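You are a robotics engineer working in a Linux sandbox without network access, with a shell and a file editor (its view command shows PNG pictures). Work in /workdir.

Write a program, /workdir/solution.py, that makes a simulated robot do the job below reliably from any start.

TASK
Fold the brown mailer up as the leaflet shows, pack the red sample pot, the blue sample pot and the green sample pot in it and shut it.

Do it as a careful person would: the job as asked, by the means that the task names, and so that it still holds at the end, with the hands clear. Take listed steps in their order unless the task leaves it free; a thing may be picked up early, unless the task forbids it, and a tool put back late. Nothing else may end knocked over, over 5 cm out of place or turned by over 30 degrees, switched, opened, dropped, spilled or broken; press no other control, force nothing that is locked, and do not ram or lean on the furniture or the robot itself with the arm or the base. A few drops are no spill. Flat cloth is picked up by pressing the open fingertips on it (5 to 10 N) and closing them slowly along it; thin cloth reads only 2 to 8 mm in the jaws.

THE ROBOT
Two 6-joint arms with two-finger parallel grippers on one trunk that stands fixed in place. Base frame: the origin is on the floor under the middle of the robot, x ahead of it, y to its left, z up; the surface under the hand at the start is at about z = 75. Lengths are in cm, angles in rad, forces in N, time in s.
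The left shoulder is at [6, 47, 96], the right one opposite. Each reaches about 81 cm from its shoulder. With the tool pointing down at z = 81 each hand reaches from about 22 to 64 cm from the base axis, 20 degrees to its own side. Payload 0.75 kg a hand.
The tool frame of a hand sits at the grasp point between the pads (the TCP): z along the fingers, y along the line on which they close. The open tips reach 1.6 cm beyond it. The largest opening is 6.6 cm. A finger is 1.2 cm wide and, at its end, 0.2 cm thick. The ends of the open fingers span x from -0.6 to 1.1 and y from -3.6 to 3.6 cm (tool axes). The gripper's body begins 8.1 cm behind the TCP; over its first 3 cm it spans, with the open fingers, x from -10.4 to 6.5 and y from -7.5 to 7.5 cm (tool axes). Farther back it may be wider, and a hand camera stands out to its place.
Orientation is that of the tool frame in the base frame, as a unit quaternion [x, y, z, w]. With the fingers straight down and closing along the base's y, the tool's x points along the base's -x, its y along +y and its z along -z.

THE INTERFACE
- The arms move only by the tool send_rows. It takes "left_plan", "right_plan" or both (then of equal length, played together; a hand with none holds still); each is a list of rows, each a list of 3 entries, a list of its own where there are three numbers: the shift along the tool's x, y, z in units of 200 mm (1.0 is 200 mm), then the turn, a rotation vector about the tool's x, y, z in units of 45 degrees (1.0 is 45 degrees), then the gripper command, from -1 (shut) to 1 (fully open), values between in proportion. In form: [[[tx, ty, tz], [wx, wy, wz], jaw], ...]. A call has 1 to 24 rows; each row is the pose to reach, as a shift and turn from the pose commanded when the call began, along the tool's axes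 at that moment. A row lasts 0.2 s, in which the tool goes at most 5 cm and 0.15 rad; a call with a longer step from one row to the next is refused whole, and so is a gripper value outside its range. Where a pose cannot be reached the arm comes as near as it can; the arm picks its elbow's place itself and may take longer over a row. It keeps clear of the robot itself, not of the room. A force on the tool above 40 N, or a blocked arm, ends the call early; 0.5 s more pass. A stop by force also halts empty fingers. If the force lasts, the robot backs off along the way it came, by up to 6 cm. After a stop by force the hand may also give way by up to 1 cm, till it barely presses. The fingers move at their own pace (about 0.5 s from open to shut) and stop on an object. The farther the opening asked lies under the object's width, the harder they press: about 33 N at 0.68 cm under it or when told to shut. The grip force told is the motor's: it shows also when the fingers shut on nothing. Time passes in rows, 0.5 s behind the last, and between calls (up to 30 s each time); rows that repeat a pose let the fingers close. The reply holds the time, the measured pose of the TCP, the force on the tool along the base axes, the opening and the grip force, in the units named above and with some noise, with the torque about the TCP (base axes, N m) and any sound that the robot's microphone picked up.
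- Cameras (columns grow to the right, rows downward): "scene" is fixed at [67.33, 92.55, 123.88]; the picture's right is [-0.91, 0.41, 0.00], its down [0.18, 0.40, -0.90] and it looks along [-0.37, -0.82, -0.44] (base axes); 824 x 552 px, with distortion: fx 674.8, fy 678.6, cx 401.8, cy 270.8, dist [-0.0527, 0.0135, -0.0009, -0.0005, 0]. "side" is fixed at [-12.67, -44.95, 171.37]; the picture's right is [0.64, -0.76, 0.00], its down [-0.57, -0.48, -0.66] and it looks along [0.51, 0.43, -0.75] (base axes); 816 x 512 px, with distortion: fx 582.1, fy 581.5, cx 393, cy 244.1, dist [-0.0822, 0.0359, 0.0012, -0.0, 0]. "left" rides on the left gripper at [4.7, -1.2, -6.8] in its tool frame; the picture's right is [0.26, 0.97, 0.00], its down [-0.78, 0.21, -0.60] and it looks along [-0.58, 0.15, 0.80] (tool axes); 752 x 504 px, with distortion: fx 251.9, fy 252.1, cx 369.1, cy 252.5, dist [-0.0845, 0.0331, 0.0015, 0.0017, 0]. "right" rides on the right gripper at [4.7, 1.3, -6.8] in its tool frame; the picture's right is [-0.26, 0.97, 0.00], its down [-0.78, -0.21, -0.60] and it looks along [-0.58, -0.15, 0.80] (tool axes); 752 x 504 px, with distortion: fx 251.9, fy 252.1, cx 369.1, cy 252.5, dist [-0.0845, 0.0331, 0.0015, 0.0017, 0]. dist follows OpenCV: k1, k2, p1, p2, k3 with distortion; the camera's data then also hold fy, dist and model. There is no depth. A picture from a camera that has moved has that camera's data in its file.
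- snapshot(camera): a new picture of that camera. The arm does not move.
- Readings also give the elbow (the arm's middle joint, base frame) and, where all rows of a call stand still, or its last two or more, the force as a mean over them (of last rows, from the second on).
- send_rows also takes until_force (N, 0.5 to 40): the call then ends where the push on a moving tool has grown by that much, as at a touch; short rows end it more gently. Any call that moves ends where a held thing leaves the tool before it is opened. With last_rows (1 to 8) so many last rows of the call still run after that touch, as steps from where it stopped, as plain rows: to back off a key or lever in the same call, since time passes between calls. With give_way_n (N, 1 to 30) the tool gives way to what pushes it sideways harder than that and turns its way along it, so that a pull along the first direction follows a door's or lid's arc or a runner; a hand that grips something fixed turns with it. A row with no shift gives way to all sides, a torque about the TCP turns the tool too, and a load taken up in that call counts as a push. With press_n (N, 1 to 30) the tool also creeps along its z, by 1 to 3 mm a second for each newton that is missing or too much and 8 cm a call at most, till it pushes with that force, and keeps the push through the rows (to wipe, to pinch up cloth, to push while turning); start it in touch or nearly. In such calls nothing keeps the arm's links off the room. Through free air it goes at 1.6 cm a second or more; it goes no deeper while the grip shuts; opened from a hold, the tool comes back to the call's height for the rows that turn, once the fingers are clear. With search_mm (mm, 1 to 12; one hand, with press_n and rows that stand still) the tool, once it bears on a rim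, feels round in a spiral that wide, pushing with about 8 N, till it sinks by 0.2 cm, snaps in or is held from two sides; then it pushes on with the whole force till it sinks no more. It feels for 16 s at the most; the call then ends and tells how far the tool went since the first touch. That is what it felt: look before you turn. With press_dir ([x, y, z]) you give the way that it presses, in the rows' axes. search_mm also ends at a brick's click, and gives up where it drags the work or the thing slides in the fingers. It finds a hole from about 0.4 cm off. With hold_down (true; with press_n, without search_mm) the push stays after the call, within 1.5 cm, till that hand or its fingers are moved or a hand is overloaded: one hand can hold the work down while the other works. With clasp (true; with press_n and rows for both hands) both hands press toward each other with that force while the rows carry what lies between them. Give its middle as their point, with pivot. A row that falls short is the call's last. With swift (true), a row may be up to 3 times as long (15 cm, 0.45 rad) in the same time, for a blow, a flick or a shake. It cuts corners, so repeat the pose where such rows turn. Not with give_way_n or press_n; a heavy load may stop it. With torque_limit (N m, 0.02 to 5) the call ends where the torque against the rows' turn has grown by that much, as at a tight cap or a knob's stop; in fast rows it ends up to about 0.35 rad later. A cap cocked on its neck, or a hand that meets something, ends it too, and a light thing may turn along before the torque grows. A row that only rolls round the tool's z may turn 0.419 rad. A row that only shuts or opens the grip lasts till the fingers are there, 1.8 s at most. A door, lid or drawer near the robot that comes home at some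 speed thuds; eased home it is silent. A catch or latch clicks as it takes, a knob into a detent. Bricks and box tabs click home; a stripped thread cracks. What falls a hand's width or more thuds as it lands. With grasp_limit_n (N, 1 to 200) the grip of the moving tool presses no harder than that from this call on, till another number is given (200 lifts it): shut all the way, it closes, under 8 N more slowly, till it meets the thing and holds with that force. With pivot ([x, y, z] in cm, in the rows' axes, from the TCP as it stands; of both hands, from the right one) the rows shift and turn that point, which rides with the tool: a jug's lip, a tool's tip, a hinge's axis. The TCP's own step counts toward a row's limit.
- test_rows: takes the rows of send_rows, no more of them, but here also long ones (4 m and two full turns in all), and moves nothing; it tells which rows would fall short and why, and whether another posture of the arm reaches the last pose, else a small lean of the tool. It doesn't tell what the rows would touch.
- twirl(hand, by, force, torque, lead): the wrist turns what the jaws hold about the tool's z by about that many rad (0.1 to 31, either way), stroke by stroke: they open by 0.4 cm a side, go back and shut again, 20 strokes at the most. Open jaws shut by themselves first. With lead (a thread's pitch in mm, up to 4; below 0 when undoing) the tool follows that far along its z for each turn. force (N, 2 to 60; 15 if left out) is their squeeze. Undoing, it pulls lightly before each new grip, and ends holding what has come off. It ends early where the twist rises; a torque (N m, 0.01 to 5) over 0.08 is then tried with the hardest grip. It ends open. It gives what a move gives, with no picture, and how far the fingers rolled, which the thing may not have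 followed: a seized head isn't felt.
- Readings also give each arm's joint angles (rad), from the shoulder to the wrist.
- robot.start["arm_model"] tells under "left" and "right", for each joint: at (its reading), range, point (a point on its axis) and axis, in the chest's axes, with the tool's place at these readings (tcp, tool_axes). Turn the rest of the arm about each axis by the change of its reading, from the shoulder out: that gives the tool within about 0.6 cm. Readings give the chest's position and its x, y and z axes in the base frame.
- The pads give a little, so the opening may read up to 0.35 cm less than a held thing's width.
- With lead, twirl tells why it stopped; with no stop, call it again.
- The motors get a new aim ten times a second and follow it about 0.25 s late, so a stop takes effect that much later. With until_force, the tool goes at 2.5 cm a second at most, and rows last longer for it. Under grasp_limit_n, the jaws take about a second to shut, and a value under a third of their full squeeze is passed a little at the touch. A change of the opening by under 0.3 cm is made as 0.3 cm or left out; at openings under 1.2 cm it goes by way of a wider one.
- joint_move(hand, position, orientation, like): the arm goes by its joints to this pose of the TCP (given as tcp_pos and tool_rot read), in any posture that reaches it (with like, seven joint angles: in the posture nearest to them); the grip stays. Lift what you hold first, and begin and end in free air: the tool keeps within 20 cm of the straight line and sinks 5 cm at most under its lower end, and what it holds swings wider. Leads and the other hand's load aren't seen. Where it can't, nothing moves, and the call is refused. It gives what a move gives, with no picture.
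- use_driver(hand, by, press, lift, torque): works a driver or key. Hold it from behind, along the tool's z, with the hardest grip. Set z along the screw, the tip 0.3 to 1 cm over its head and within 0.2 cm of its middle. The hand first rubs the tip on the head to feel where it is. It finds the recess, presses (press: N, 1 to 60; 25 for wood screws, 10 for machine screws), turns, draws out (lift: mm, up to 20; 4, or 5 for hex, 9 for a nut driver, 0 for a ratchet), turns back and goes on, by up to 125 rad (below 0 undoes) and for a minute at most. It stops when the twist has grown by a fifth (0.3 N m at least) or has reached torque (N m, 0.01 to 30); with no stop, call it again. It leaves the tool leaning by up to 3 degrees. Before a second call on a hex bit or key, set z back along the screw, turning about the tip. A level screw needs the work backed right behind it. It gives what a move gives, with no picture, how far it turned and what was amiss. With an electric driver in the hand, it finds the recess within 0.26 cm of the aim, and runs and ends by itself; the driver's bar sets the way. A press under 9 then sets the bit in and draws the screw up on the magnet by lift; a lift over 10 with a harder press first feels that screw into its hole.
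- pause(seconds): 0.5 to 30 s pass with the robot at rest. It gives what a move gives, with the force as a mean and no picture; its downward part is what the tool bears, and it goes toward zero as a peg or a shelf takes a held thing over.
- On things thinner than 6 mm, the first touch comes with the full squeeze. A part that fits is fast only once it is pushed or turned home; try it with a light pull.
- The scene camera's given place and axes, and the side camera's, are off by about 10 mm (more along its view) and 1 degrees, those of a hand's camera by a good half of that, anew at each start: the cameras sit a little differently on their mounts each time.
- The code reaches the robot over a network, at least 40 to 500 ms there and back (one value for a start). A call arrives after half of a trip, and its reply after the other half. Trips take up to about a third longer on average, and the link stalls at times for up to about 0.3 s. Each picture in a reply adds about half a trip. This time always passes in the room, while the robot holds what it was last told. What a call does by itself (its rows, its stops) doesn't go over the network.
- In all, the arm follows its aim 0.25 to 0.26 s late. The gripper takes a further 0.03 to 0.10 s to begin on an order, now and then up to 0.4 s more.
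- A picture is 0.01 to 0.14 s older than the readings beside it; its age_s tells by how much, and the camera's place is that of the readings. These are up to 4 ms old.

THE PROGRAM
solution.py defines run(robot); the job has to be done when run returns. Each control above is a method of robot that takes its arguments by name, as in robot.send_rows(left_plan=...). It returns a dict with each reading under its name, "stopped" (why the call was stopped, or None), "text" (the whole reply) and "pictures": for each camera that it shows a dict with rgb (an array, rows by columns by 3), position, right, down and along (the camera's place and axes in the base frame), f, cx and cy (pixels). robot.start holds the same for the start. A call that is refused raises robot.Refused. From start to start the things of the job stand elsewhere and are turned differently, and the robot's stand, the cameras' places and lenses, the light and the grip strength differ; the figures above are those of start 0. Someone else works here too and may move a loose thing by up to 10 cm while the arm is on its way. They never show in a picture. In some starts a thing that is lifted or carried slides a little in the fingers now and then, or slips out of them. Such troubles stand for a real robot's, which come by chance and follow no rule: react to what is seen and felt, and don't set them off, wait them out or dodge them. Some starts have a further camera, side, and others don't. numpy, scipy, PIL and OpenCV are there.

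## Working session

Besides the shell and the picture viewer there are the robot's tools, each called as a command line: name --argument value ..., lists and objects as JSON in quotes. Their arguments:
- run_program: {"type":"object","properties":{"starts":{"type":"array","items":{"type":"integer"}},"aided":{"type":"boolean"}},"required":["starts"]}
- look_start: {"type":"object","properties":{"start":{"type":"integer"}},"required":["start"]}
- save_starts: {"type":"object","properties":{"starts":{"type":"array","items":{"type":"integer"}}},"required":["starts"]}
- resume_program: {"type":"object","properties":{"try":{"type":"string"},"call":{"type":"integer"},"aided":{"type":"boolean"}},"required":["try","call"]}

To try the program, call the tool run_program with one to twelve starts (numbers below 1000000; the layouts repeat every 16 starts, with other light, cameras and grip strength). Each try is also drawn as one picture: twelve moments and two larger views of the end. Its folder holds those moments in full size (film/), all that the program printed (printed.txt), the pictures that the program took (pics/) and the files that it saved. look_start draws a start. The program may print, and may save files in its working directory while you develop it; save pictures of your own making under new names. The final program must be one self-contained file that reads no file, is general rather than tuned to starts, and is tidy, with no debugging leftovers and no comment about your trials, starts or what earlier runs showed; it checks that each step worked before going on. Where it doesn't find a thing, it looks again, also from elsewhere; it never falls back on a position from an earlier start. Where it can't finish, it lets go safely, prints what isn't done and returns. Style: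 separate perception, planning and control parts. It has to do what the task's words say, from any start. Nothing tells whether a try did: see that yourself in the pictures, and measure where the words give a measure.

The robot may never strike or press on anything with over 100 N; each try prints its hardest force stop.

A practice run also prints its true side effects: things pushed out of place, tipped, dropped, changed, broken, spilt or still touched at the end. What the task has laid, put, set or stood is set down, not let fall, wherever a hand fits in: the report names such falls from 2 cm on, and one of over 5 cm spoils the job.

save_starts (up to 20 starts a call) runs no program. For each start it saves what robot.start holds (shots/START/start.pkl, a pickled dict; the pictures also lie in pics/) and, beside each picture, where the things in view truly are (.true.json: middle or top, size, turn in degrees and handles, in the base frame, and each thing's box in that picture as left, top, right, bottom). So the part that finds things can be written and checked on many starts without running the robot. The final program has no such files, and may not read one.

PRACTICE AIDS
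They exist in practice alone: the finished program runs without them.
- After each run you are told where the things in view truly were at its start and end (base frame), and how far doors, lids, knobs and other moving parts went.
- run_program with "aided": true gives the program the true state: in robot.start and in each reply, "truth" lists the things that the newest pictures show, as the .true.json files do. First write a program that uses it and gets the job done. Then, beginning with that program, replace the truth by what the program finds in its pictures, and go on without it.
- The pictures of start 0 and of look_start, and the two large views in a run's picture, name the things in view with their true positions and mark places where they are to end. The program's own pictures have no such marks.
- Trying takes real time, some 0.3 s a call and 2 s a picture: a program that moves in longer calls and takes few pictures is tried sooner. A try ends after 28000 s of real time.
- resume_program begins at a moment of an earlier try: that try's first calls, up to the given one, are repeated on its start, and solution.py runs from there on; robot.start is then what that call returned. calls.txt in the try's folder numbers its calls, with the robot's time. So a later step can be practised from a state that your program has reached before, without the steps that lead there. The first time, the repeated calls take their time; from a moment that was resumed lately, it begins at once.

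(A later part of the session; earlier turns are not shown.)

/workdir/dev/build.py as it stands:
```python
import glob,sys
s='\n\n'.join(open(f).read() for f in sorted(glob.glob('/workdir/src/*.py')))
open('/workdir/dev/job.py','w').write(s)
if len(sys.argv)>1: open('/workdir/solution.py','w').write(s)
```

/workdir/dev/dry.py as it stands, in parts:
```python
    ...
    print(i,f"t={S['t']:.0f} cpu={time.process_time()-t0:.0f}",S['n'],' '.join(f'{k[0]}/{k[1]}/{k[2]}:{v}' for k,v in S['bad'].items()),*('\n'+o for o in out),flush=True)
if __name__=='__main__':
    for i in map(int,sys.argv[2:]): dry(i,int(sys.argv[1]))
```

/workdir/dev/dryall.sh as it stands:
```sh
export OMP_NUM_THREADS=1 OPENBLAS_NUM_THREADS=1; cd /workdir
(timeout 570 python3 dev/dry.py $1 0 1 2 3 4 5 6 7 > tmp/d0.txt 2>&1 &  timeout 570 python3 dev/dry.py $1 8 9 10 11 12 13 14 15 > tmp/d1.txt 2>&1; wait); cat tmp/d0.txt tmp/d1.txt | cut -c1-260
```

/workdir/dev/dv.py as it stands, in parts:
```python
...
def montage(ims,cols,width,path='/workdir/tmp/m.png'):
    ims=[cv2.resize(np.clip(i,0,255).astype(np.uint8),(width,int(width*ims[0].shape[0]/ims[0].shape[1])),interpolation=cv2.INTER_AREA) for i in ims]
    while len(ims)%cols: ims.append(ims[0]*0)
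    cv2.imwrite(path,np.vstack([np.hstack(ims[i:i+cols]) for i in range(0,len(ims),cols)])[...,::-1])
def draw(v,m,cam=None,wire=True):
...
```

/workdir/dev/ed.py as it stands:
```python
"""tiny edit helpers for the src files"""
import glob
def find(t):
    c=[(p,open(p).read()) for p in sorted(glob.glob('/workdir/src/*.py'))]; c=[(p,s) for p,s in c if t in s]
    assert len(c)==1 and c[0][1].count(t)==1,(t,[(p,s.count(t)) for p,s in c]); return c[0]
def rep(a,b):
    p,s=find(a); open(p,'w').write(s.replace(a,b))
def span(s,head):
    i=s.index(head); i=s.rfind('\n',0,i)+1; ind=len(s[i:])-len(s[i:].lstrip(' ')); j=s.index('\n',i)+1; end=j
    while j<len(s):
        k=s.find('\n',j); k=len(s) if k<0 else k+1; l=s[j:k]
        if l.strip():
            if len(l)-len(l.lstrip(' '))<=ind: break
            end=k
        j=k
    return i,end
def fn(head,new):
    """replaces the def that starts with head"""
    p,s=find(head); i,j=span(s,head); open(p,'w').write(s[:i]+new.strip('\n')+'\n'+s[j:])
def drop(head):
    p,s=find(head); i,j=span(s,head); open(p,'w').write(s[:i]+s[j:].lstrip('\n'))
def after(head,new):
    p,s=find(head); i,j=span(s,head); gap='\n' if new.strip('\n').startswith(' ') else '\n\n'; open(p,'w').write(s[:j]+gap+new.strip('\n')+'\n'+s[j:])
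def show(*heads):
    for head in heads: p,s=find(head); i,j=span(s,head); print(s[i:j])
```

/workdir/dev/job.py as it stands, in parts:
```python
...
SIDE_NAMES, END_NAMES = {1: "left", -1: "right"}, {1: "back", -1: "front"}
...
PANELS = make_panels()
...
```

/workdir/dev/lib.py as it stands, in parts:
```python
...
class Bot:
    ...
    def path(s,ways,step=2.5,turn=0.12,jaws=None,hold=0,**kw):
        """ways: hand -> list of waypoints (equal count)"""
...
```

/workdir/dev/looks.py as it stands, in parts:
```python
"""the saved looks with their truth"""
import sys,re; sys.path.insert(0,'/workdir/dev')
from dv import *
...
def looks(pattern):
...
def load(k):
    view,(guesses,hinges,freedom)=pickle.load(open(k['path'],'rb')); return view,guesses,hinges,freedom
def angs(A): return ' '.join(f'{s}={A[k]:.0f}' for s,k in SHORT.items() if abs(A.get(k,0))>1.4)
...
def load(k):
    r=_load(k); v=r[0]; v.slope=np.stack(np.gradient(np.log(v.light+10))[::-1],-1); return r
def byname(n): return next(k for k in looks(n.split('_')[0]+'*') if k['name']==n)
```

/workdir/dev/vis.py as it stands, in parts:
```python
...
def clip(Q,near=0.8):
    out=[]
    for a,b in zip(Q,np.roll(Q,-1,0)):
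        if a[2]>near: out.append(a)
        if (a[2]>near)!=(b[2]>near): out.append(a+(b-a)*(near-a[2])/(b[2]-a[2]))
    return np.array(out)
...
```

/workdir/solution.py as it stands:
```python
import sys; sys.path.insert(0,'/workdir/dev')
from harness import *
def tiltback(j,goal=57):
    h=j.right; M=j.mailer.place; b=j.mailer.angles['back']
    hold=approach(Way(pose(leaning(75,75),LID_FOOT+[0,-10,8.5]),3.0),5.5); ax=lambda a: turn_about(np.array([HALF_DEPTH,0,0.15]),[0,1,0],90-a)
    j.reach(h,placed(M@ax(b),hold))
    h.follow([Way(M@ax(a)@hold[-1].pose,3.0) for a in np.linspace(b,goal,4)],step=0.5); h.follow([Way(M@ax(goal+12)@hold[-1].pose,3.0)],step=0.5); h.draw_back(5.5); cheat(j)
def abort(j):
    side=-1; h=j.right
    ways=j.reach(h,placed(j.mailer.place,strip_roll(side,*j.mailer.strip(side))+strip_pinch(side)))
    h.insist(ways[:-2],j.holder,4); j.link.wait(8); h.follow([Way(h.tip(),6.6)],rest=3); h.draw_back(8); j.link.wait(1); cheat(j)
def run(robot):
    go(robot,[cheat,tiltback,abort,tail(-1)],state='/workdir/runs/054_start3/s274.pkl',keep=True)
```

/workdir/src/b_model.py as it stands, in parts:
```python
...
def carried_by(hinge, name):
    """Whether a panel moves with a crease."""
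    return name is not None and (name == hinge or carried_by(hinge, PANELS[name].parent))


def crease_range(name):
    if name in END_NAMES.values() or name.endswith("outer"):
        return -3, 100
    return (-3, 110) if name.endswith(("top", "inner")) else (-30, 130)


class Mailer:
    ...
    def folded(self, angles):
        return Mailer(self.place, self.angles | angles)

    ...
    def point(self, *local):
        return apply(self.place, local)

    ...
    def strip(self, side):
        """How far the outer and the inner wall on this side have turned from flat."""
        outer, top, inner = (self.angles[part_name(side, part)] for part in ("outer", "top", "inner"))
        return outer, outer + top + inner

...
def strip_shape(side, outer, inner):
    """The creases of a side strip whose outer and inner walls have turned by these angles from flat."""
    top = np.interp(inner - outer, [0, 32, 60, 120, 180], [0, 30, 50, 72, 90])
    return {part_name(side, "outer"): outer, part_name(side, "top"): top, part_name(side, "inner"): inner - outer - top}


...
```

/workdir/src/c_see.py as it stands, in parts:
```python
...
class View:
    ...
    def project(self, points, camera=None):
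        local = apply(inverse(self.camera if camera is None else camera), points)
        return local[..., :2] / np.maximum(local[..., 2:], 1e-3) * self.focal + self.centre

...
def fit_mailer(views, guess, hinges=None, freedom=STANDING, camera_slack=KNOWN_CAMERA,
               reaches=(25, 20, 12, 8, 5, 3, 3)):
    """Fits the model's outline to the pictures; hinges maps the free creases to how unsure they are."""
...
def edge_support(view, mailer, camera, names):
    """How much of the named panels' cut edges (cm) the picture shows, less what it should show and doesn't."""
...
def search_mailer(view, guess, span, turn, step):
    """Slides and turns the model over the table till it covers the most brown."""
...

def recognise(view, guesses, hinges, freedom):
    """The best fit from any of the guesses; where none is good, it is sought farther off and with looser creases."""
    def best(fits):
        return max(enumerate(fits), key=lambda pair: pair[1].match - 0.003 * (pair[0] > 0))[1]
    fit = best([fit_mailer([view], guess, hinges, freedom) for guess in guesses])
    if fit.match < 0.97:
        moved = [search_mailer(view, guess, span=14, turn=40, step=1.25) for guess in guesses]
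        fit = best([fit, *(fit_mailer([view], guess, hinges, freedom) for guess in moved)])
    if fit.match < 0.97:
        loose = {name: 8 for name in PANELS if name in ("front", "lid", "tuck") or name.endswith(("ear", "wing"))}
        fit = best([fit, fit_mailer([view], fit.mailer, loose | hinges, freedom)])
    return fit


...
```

View /workdir/tmp/m.png

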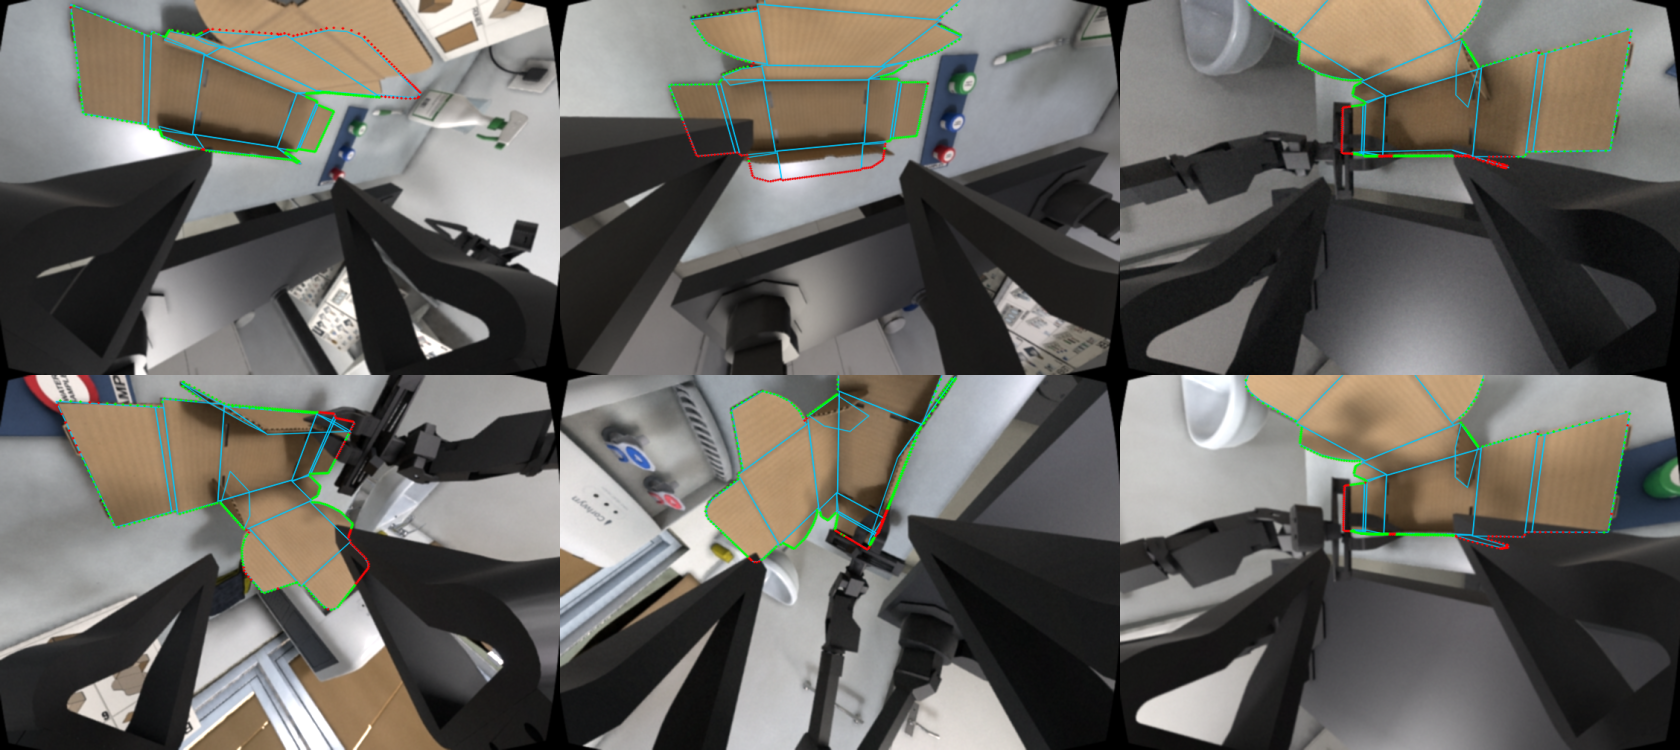

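```bash
cd /workdir && cat > tmp/e1.py <<'E'
import sys; sys.path.insert(0,'/workdir/dev')
from ed import *
fn('def recognise(','''
def best_shown(view, mailer, camera, shapes, names):
    """The mailer in that one of the shapes in which the named panels show best; in doubt it stays as it is."""
    def merit(shape):
        change = max((abs(angle - mailer.angles[name]) for name, angle in shape.items()), default=0)
        return edge_support(view, mailer.folded(shape), camera, names) - min(0.1 * change, 1.0 + 0.01 * change)
    return mailer.folded(max([{}, *shapes], key=merit))


def scan_creases(view, mailer, camera, hinges):
    """Tries all angles of these creases in turn, which also finds panels that stand in front of other card."""
    for name in filter(hinges.__contains__, PANELS):
        side, angles = -1 if name.startswith("right") else 1, np.arange(*crease_range(name), 2.0)
        if name.endswith("outer"):
            shapes, names = [strip_shape(side, a, a + np.diff(mailer.strip(side))[0]) for a in angles], [name]
        elif name.endswith("inner"):
            outer = mailer.strip(side)[0]
            shapes, names = [strip_shape(side, outer, outer + bend) for bend in range(0, 181, 3)], [name]
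        else:
            shapes, names = [{name: a} for a in angles], [part for part in PANELS if carried_by(name, part)]
        if not name.endswith("top"):
            mailer = best_shown(view, mailer, camera, shapes, names)
    return mailer


def recognise(view, guesses, hinges, freedom):
    """The best fit from any of the guesses; where none is good, it is sought farther off and with looser creases."""
    def refined(guess, hinges):
        fit = fit_mailer([view], guess, hinges, freedom)
        scanned = scan_creases(view, fit.mailer, fit.cameras[0], hinges)
        again = fit_mailer([view], scanned, dict.fromkeys(hinges, 2), freedom, reaches=(8, 5, 3, 3))
        return again if again.match > fit.match - 0.005 else fit

    def best(fits):
        return max(fits, key=lambda fit: fit.match + 0.0005 * edge_support(view, fit.mailer, fit.cameras[0], PANELS)
                   + 0.002 * (fit is fits[0]))
    fit = best([refined(guess, hinges) for guess in guesses])
    if fit.match < 0.97:
        moved = [search_mailer(view, guess, span=14, turn=40, step=1.25) for guess in guesses]
        fit = best([fit, *(refined(guess, hinges) for guess in moved)])
    if fit.match < 0.97:
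        loose = {name: 8 for name in PANELS if name in ("front", "lid", "tuck") or name.endswith(("ear", "wing"))}
        fit = best([fit, refined(fit.mailer, loose | hinges)])
    return fit
''')
E
python3 tmp/e1.py; python3 dev/build.py; cat > dev/evalv.py <<'E'
"""re-runs recognise on saved looks: python3 dev/evalv.py pattern..."""
import sys; sys.path.insert(0,'/workdir/dev')
import os; os.environ['OMP_NUM_THREADS']=os.environ['OPENBLAS_NUM_THREADS']='1'
from looks import *
from multiprocessing import Pool
cv2.setNumThreads(1)
def key(A): 
    K={n:A.get(n,0) for n in PANELS if not n.endswith(('top','inner'))}
    for s in SIDE_NAMES.values(): K[s+' bend']=A.get(s+' top',0)+A.get(s+' inner',0)
    return K
def one(k):
    try: v,g,hi,fr=load(k)
    except Exception as e: return None
    t=time.time(); f=recognise(v,g,hi,fr); a,b=key(f.mailer.angles),key(k['true'])
    bad={n:(round(a[n]),round(b[n])) for n in a if abs(a[n]-b[n])>(6 if n in('front','back') else 14) and (n in hi or n.replace('bend','top') in hi)}
    d=np.linalg.norm(f.mailer.place[:2,3]-k['centre'][:2])
    return k['name'],k['match'],f.match,bad,d,time.time()-t
if __name__=='__main__':
    L=[k for p in sys.argv[1:] for k in looks(p)]
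    R=[r for r in Pool(2).map(one,L,4) if r]
    for n,m0,m,bad,d,t in R:
        if bad or m<0.96 or d>1.3: print(n,m0,'%.2f'%m,bad,'d%.1f'%d)
    print(len(R),'mean time',np.mean([r[-1] for r in R]).round(2),'max',np.max([r[-1] for r in R]).round(1))
E
timeout 550 python3 dev/evalv.py '068*' '05[4-9]*' '06[0-7]*'
```

```text
068_start32#2 1.0 1.00 {'front': (27, 0)} d0.6
068_start32#10 0.99 0.99 {'front': (7, 0)} d0.6
068_start32#15 0.94 0.93 {'front': (95, 89), 'right back ear': (100, 34)} d0.5
068_start32#16 0.98 0.98 {'back': (70, 77)} d0.9
068_start32#18 0.95 0.95 {'front': (99, 89), 'right back ear': (-9, 34)} d0.5
068_start33#13 1.0 1.00 {'front': (10, 0)} d0.4
068_start33#24 0.97 0.97 {'right bend': (159, 58)} d0.3
068_start33#30 0.99 0.99 {'right bend': (27, 52)} d0.2
068_start34#6 1.0 1.00 {} d1.4
068_start34#7 1.0 1.00 {} d1.5
068_start34#8 0.99 0.99 {'front': (8, 0)} d1.1
068_start34#14 0.94 0.94 {} d1.7
068_start34#15 0.89 0.89 {'back': (95, 78), 'right back ear': (-2, 33)} d0.6
068_start34#17 0.93 0.93 {} d0.8
068_start34#19 0.94 0.94 {} d1.8
068_start34#20 0.89 0.89 {'back': (95, 78), 'right back ear': (8, 33)} d0.7
068_start34#22 0.93 0.93 {} d0.8
068_start36#12 1.0 1.00 {'front': (7, 0)} d0.2
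068_start37#12 0.99 0.99 {'front': (8, 0)} d0.2
068_start37#16 0.99 0.99 {'right front ear': (6, -16)} d0.3
068_start37#26 0.99 0.96 {'front': (98, 89)} d0.4
068_start38#14 0.98 0.98 {'front': (8, 0)} d0.3
068_start39#16 1.0 1.00 {'right back ear': (-4, -18)} d0.8
068_start39#19 0.99 0.99 {'front': (6, 0)} d0.6
068_start40#13 0.98 0.98 {'front': (9, 0)} d1.2
068_start42#12 1.0 1.00 {'front': (8, 0)} d0.5
068_start42#27 0.99 0.98 {'right bend': (29, 58)} d0.6
068_start42#28 0.99 0.99 {'right bend': (32, 58)} d0.4
068_start43#6 0.99 0.99 {'right back ear': (-4, -18)} d0.5
068_start46#9 0.98 0.98 {'front': (8, 0), 'left front ear': (88, 58)} d0.2
068_start46#11 0.99 0.99 {'right front ear': (4, -16)} d0.6
068_start46#18 0.99 0.99 {'right outer': (49, 78)} d0.2
068_start46#22 0.99 0.99 {'right outer': (50, 69), 'right bend': (100, 118)} d0.2
068_start46#26 1.0 1.00 {'right outer': (50, 77)} d0.3
294 mean time 0.67 max 4.1
```

```bash
cd /workdir && cat >> dev/looks.py <<'E'
def crop(v,m,im,w=400,h=300):
    c=v.project(m.point(0,0,3)).astype(int); x0=int(np.clip(c[0]-w/2,0,752-w)); y0=int(np.clip(c[1]-h/2,0,504-h)); return im[y0:y0+h,x0:x0+w]
def show(names,cols=3,width=560):
    ims=[]
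    for n in names:
        k=byname(n); v,g,hi,fr=load(k); f=recognise(v,g,hi,fr); print(n,'%.3f'%f.match,'guess',angs(g[0].angles),'| fit',angs(f.mailer.angles),'| true',angs(k['true']))
        ims.append(crop(v,f.mailer,draw(v,f.mailer,f.cameras[0])))
    montage(ims,cols,width)
E
python3 - <<'E'
import sys; sys.path.insert(0,'/workdir/dev')
from looks import *
show(['068_start'+n for n in ('32#2','33#13','46#9','46#18','34#7','42#28')])
E
```

```text
068_start32#2 0.999 guess  | fit front=27 | true 
068_start33#13 0.998 guess back=86 lbe=5 lfe=50 rbe=-14 | fit front=10 back=86 lbe=5 lfe=58 rbe=-14 | true back=86 lbe=6 lfe=60 rbe=-14
068_start46#9 0.976 guess back=88 lbe=6 lfe=50 rbe=-15 | fit front=8 back=88 lbe=6 lfe=88 rbe=-15 | true back=87 lbe=6 lfe=58 rbe=-17
068_start46#18 0.990 guess front=88 back=75 lbe=6 lfe=9 rbe=96 rfe=92 ro=90 rt=90 ri=90 | fit front=88 back=82 lbe=6 lfe=9 rbe=96 rfe=92 ro=49 rt=44 ri=60 | true front=90 back=82 lbe=5 lfe=5 rbe=87 rfe=90 ro=78 rt=36 ri=70
068_start34#7 0.995 guess back=90 lbe=8 rbe=-17 | fit back=90 lbe=8 rbe=-17 | true back=88 lbe=6 rbe=-17
068_start42#28 0.991 guess front=91 back=71 lbe=8 lfe=7 rbe=96 rfe=92 ro=57 rt=27 ri=2 | fit front=88 back=71 lbe=8 lfe=7 rbe=96 rfe=92 ro=60 rt=30 ri=2 | true front=90 back=71 lbe=5 lfe=5 rbe=70 rfe=95 ro=47 rt=55 ri=3
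```

View /workdir/tmp/m.png

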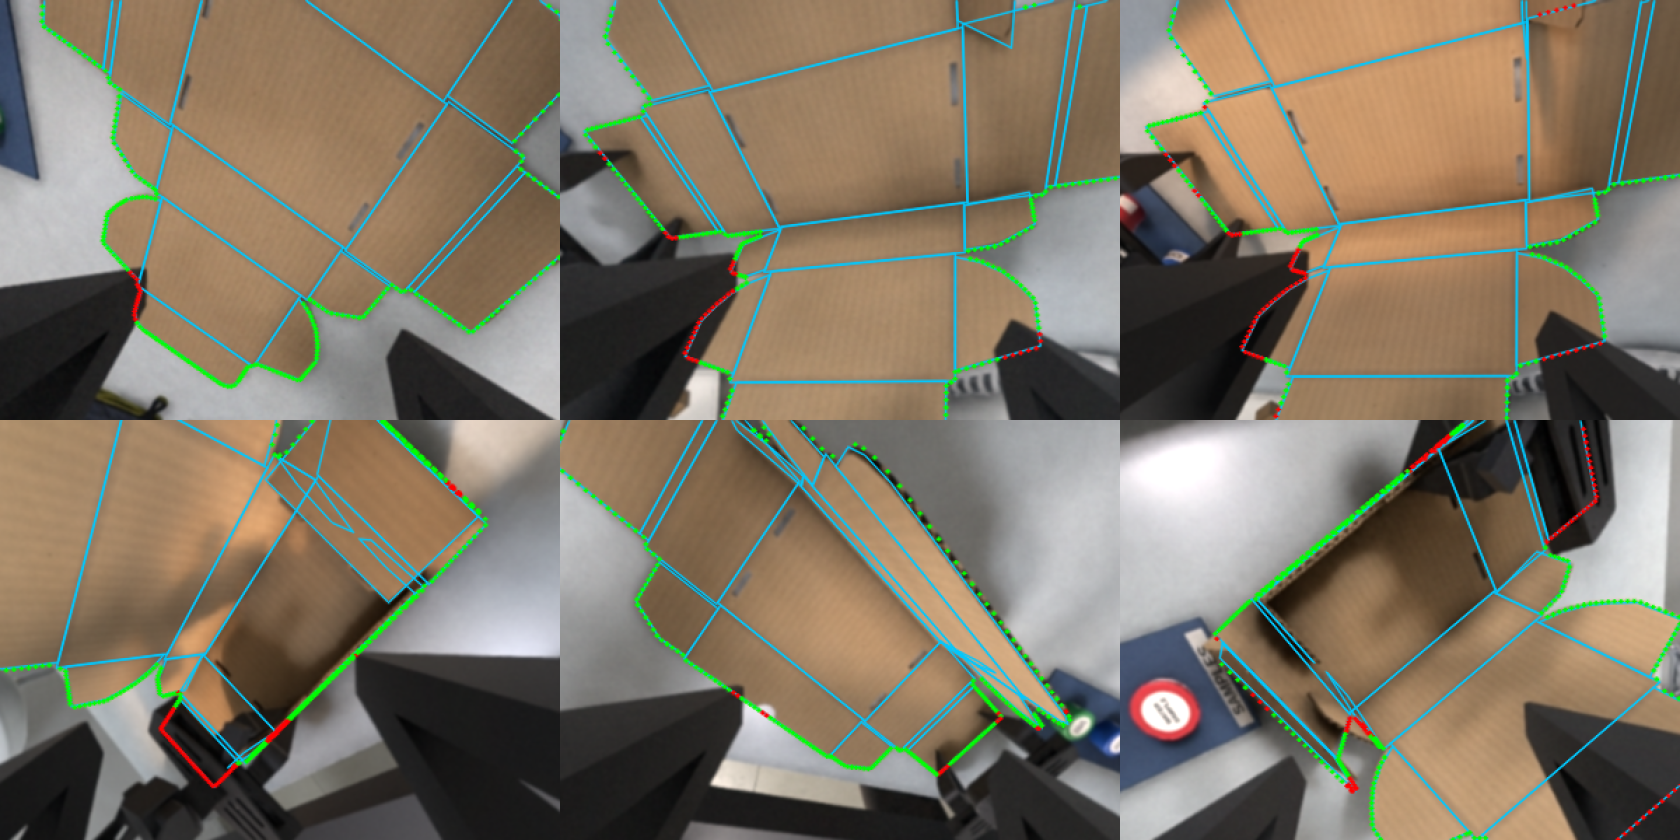

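```bash
cd /workdir && wc src/*.py && ls dev
```

```text
   145    483   3992 src/a_base.py
   241   1486  11152 src/b_model.py
   433   2906  24206 src/c_see.py
   630   4377  33177 src/d_plan.py
   241   1189  11240 src/e_move.py
   649   3139  31459 src/f_job.py
  2339  13580 115226 total
__pycache__
box.py
build.py
ctl.py
dry.py
dryall.sh
dv.py
ed.py
evalv.py
f.sh
harness.py
job.py
lib.py
looks.py
mont.py
ov.py
pics.sh
plot.py
show.sh
tr.sh
vis.py
```

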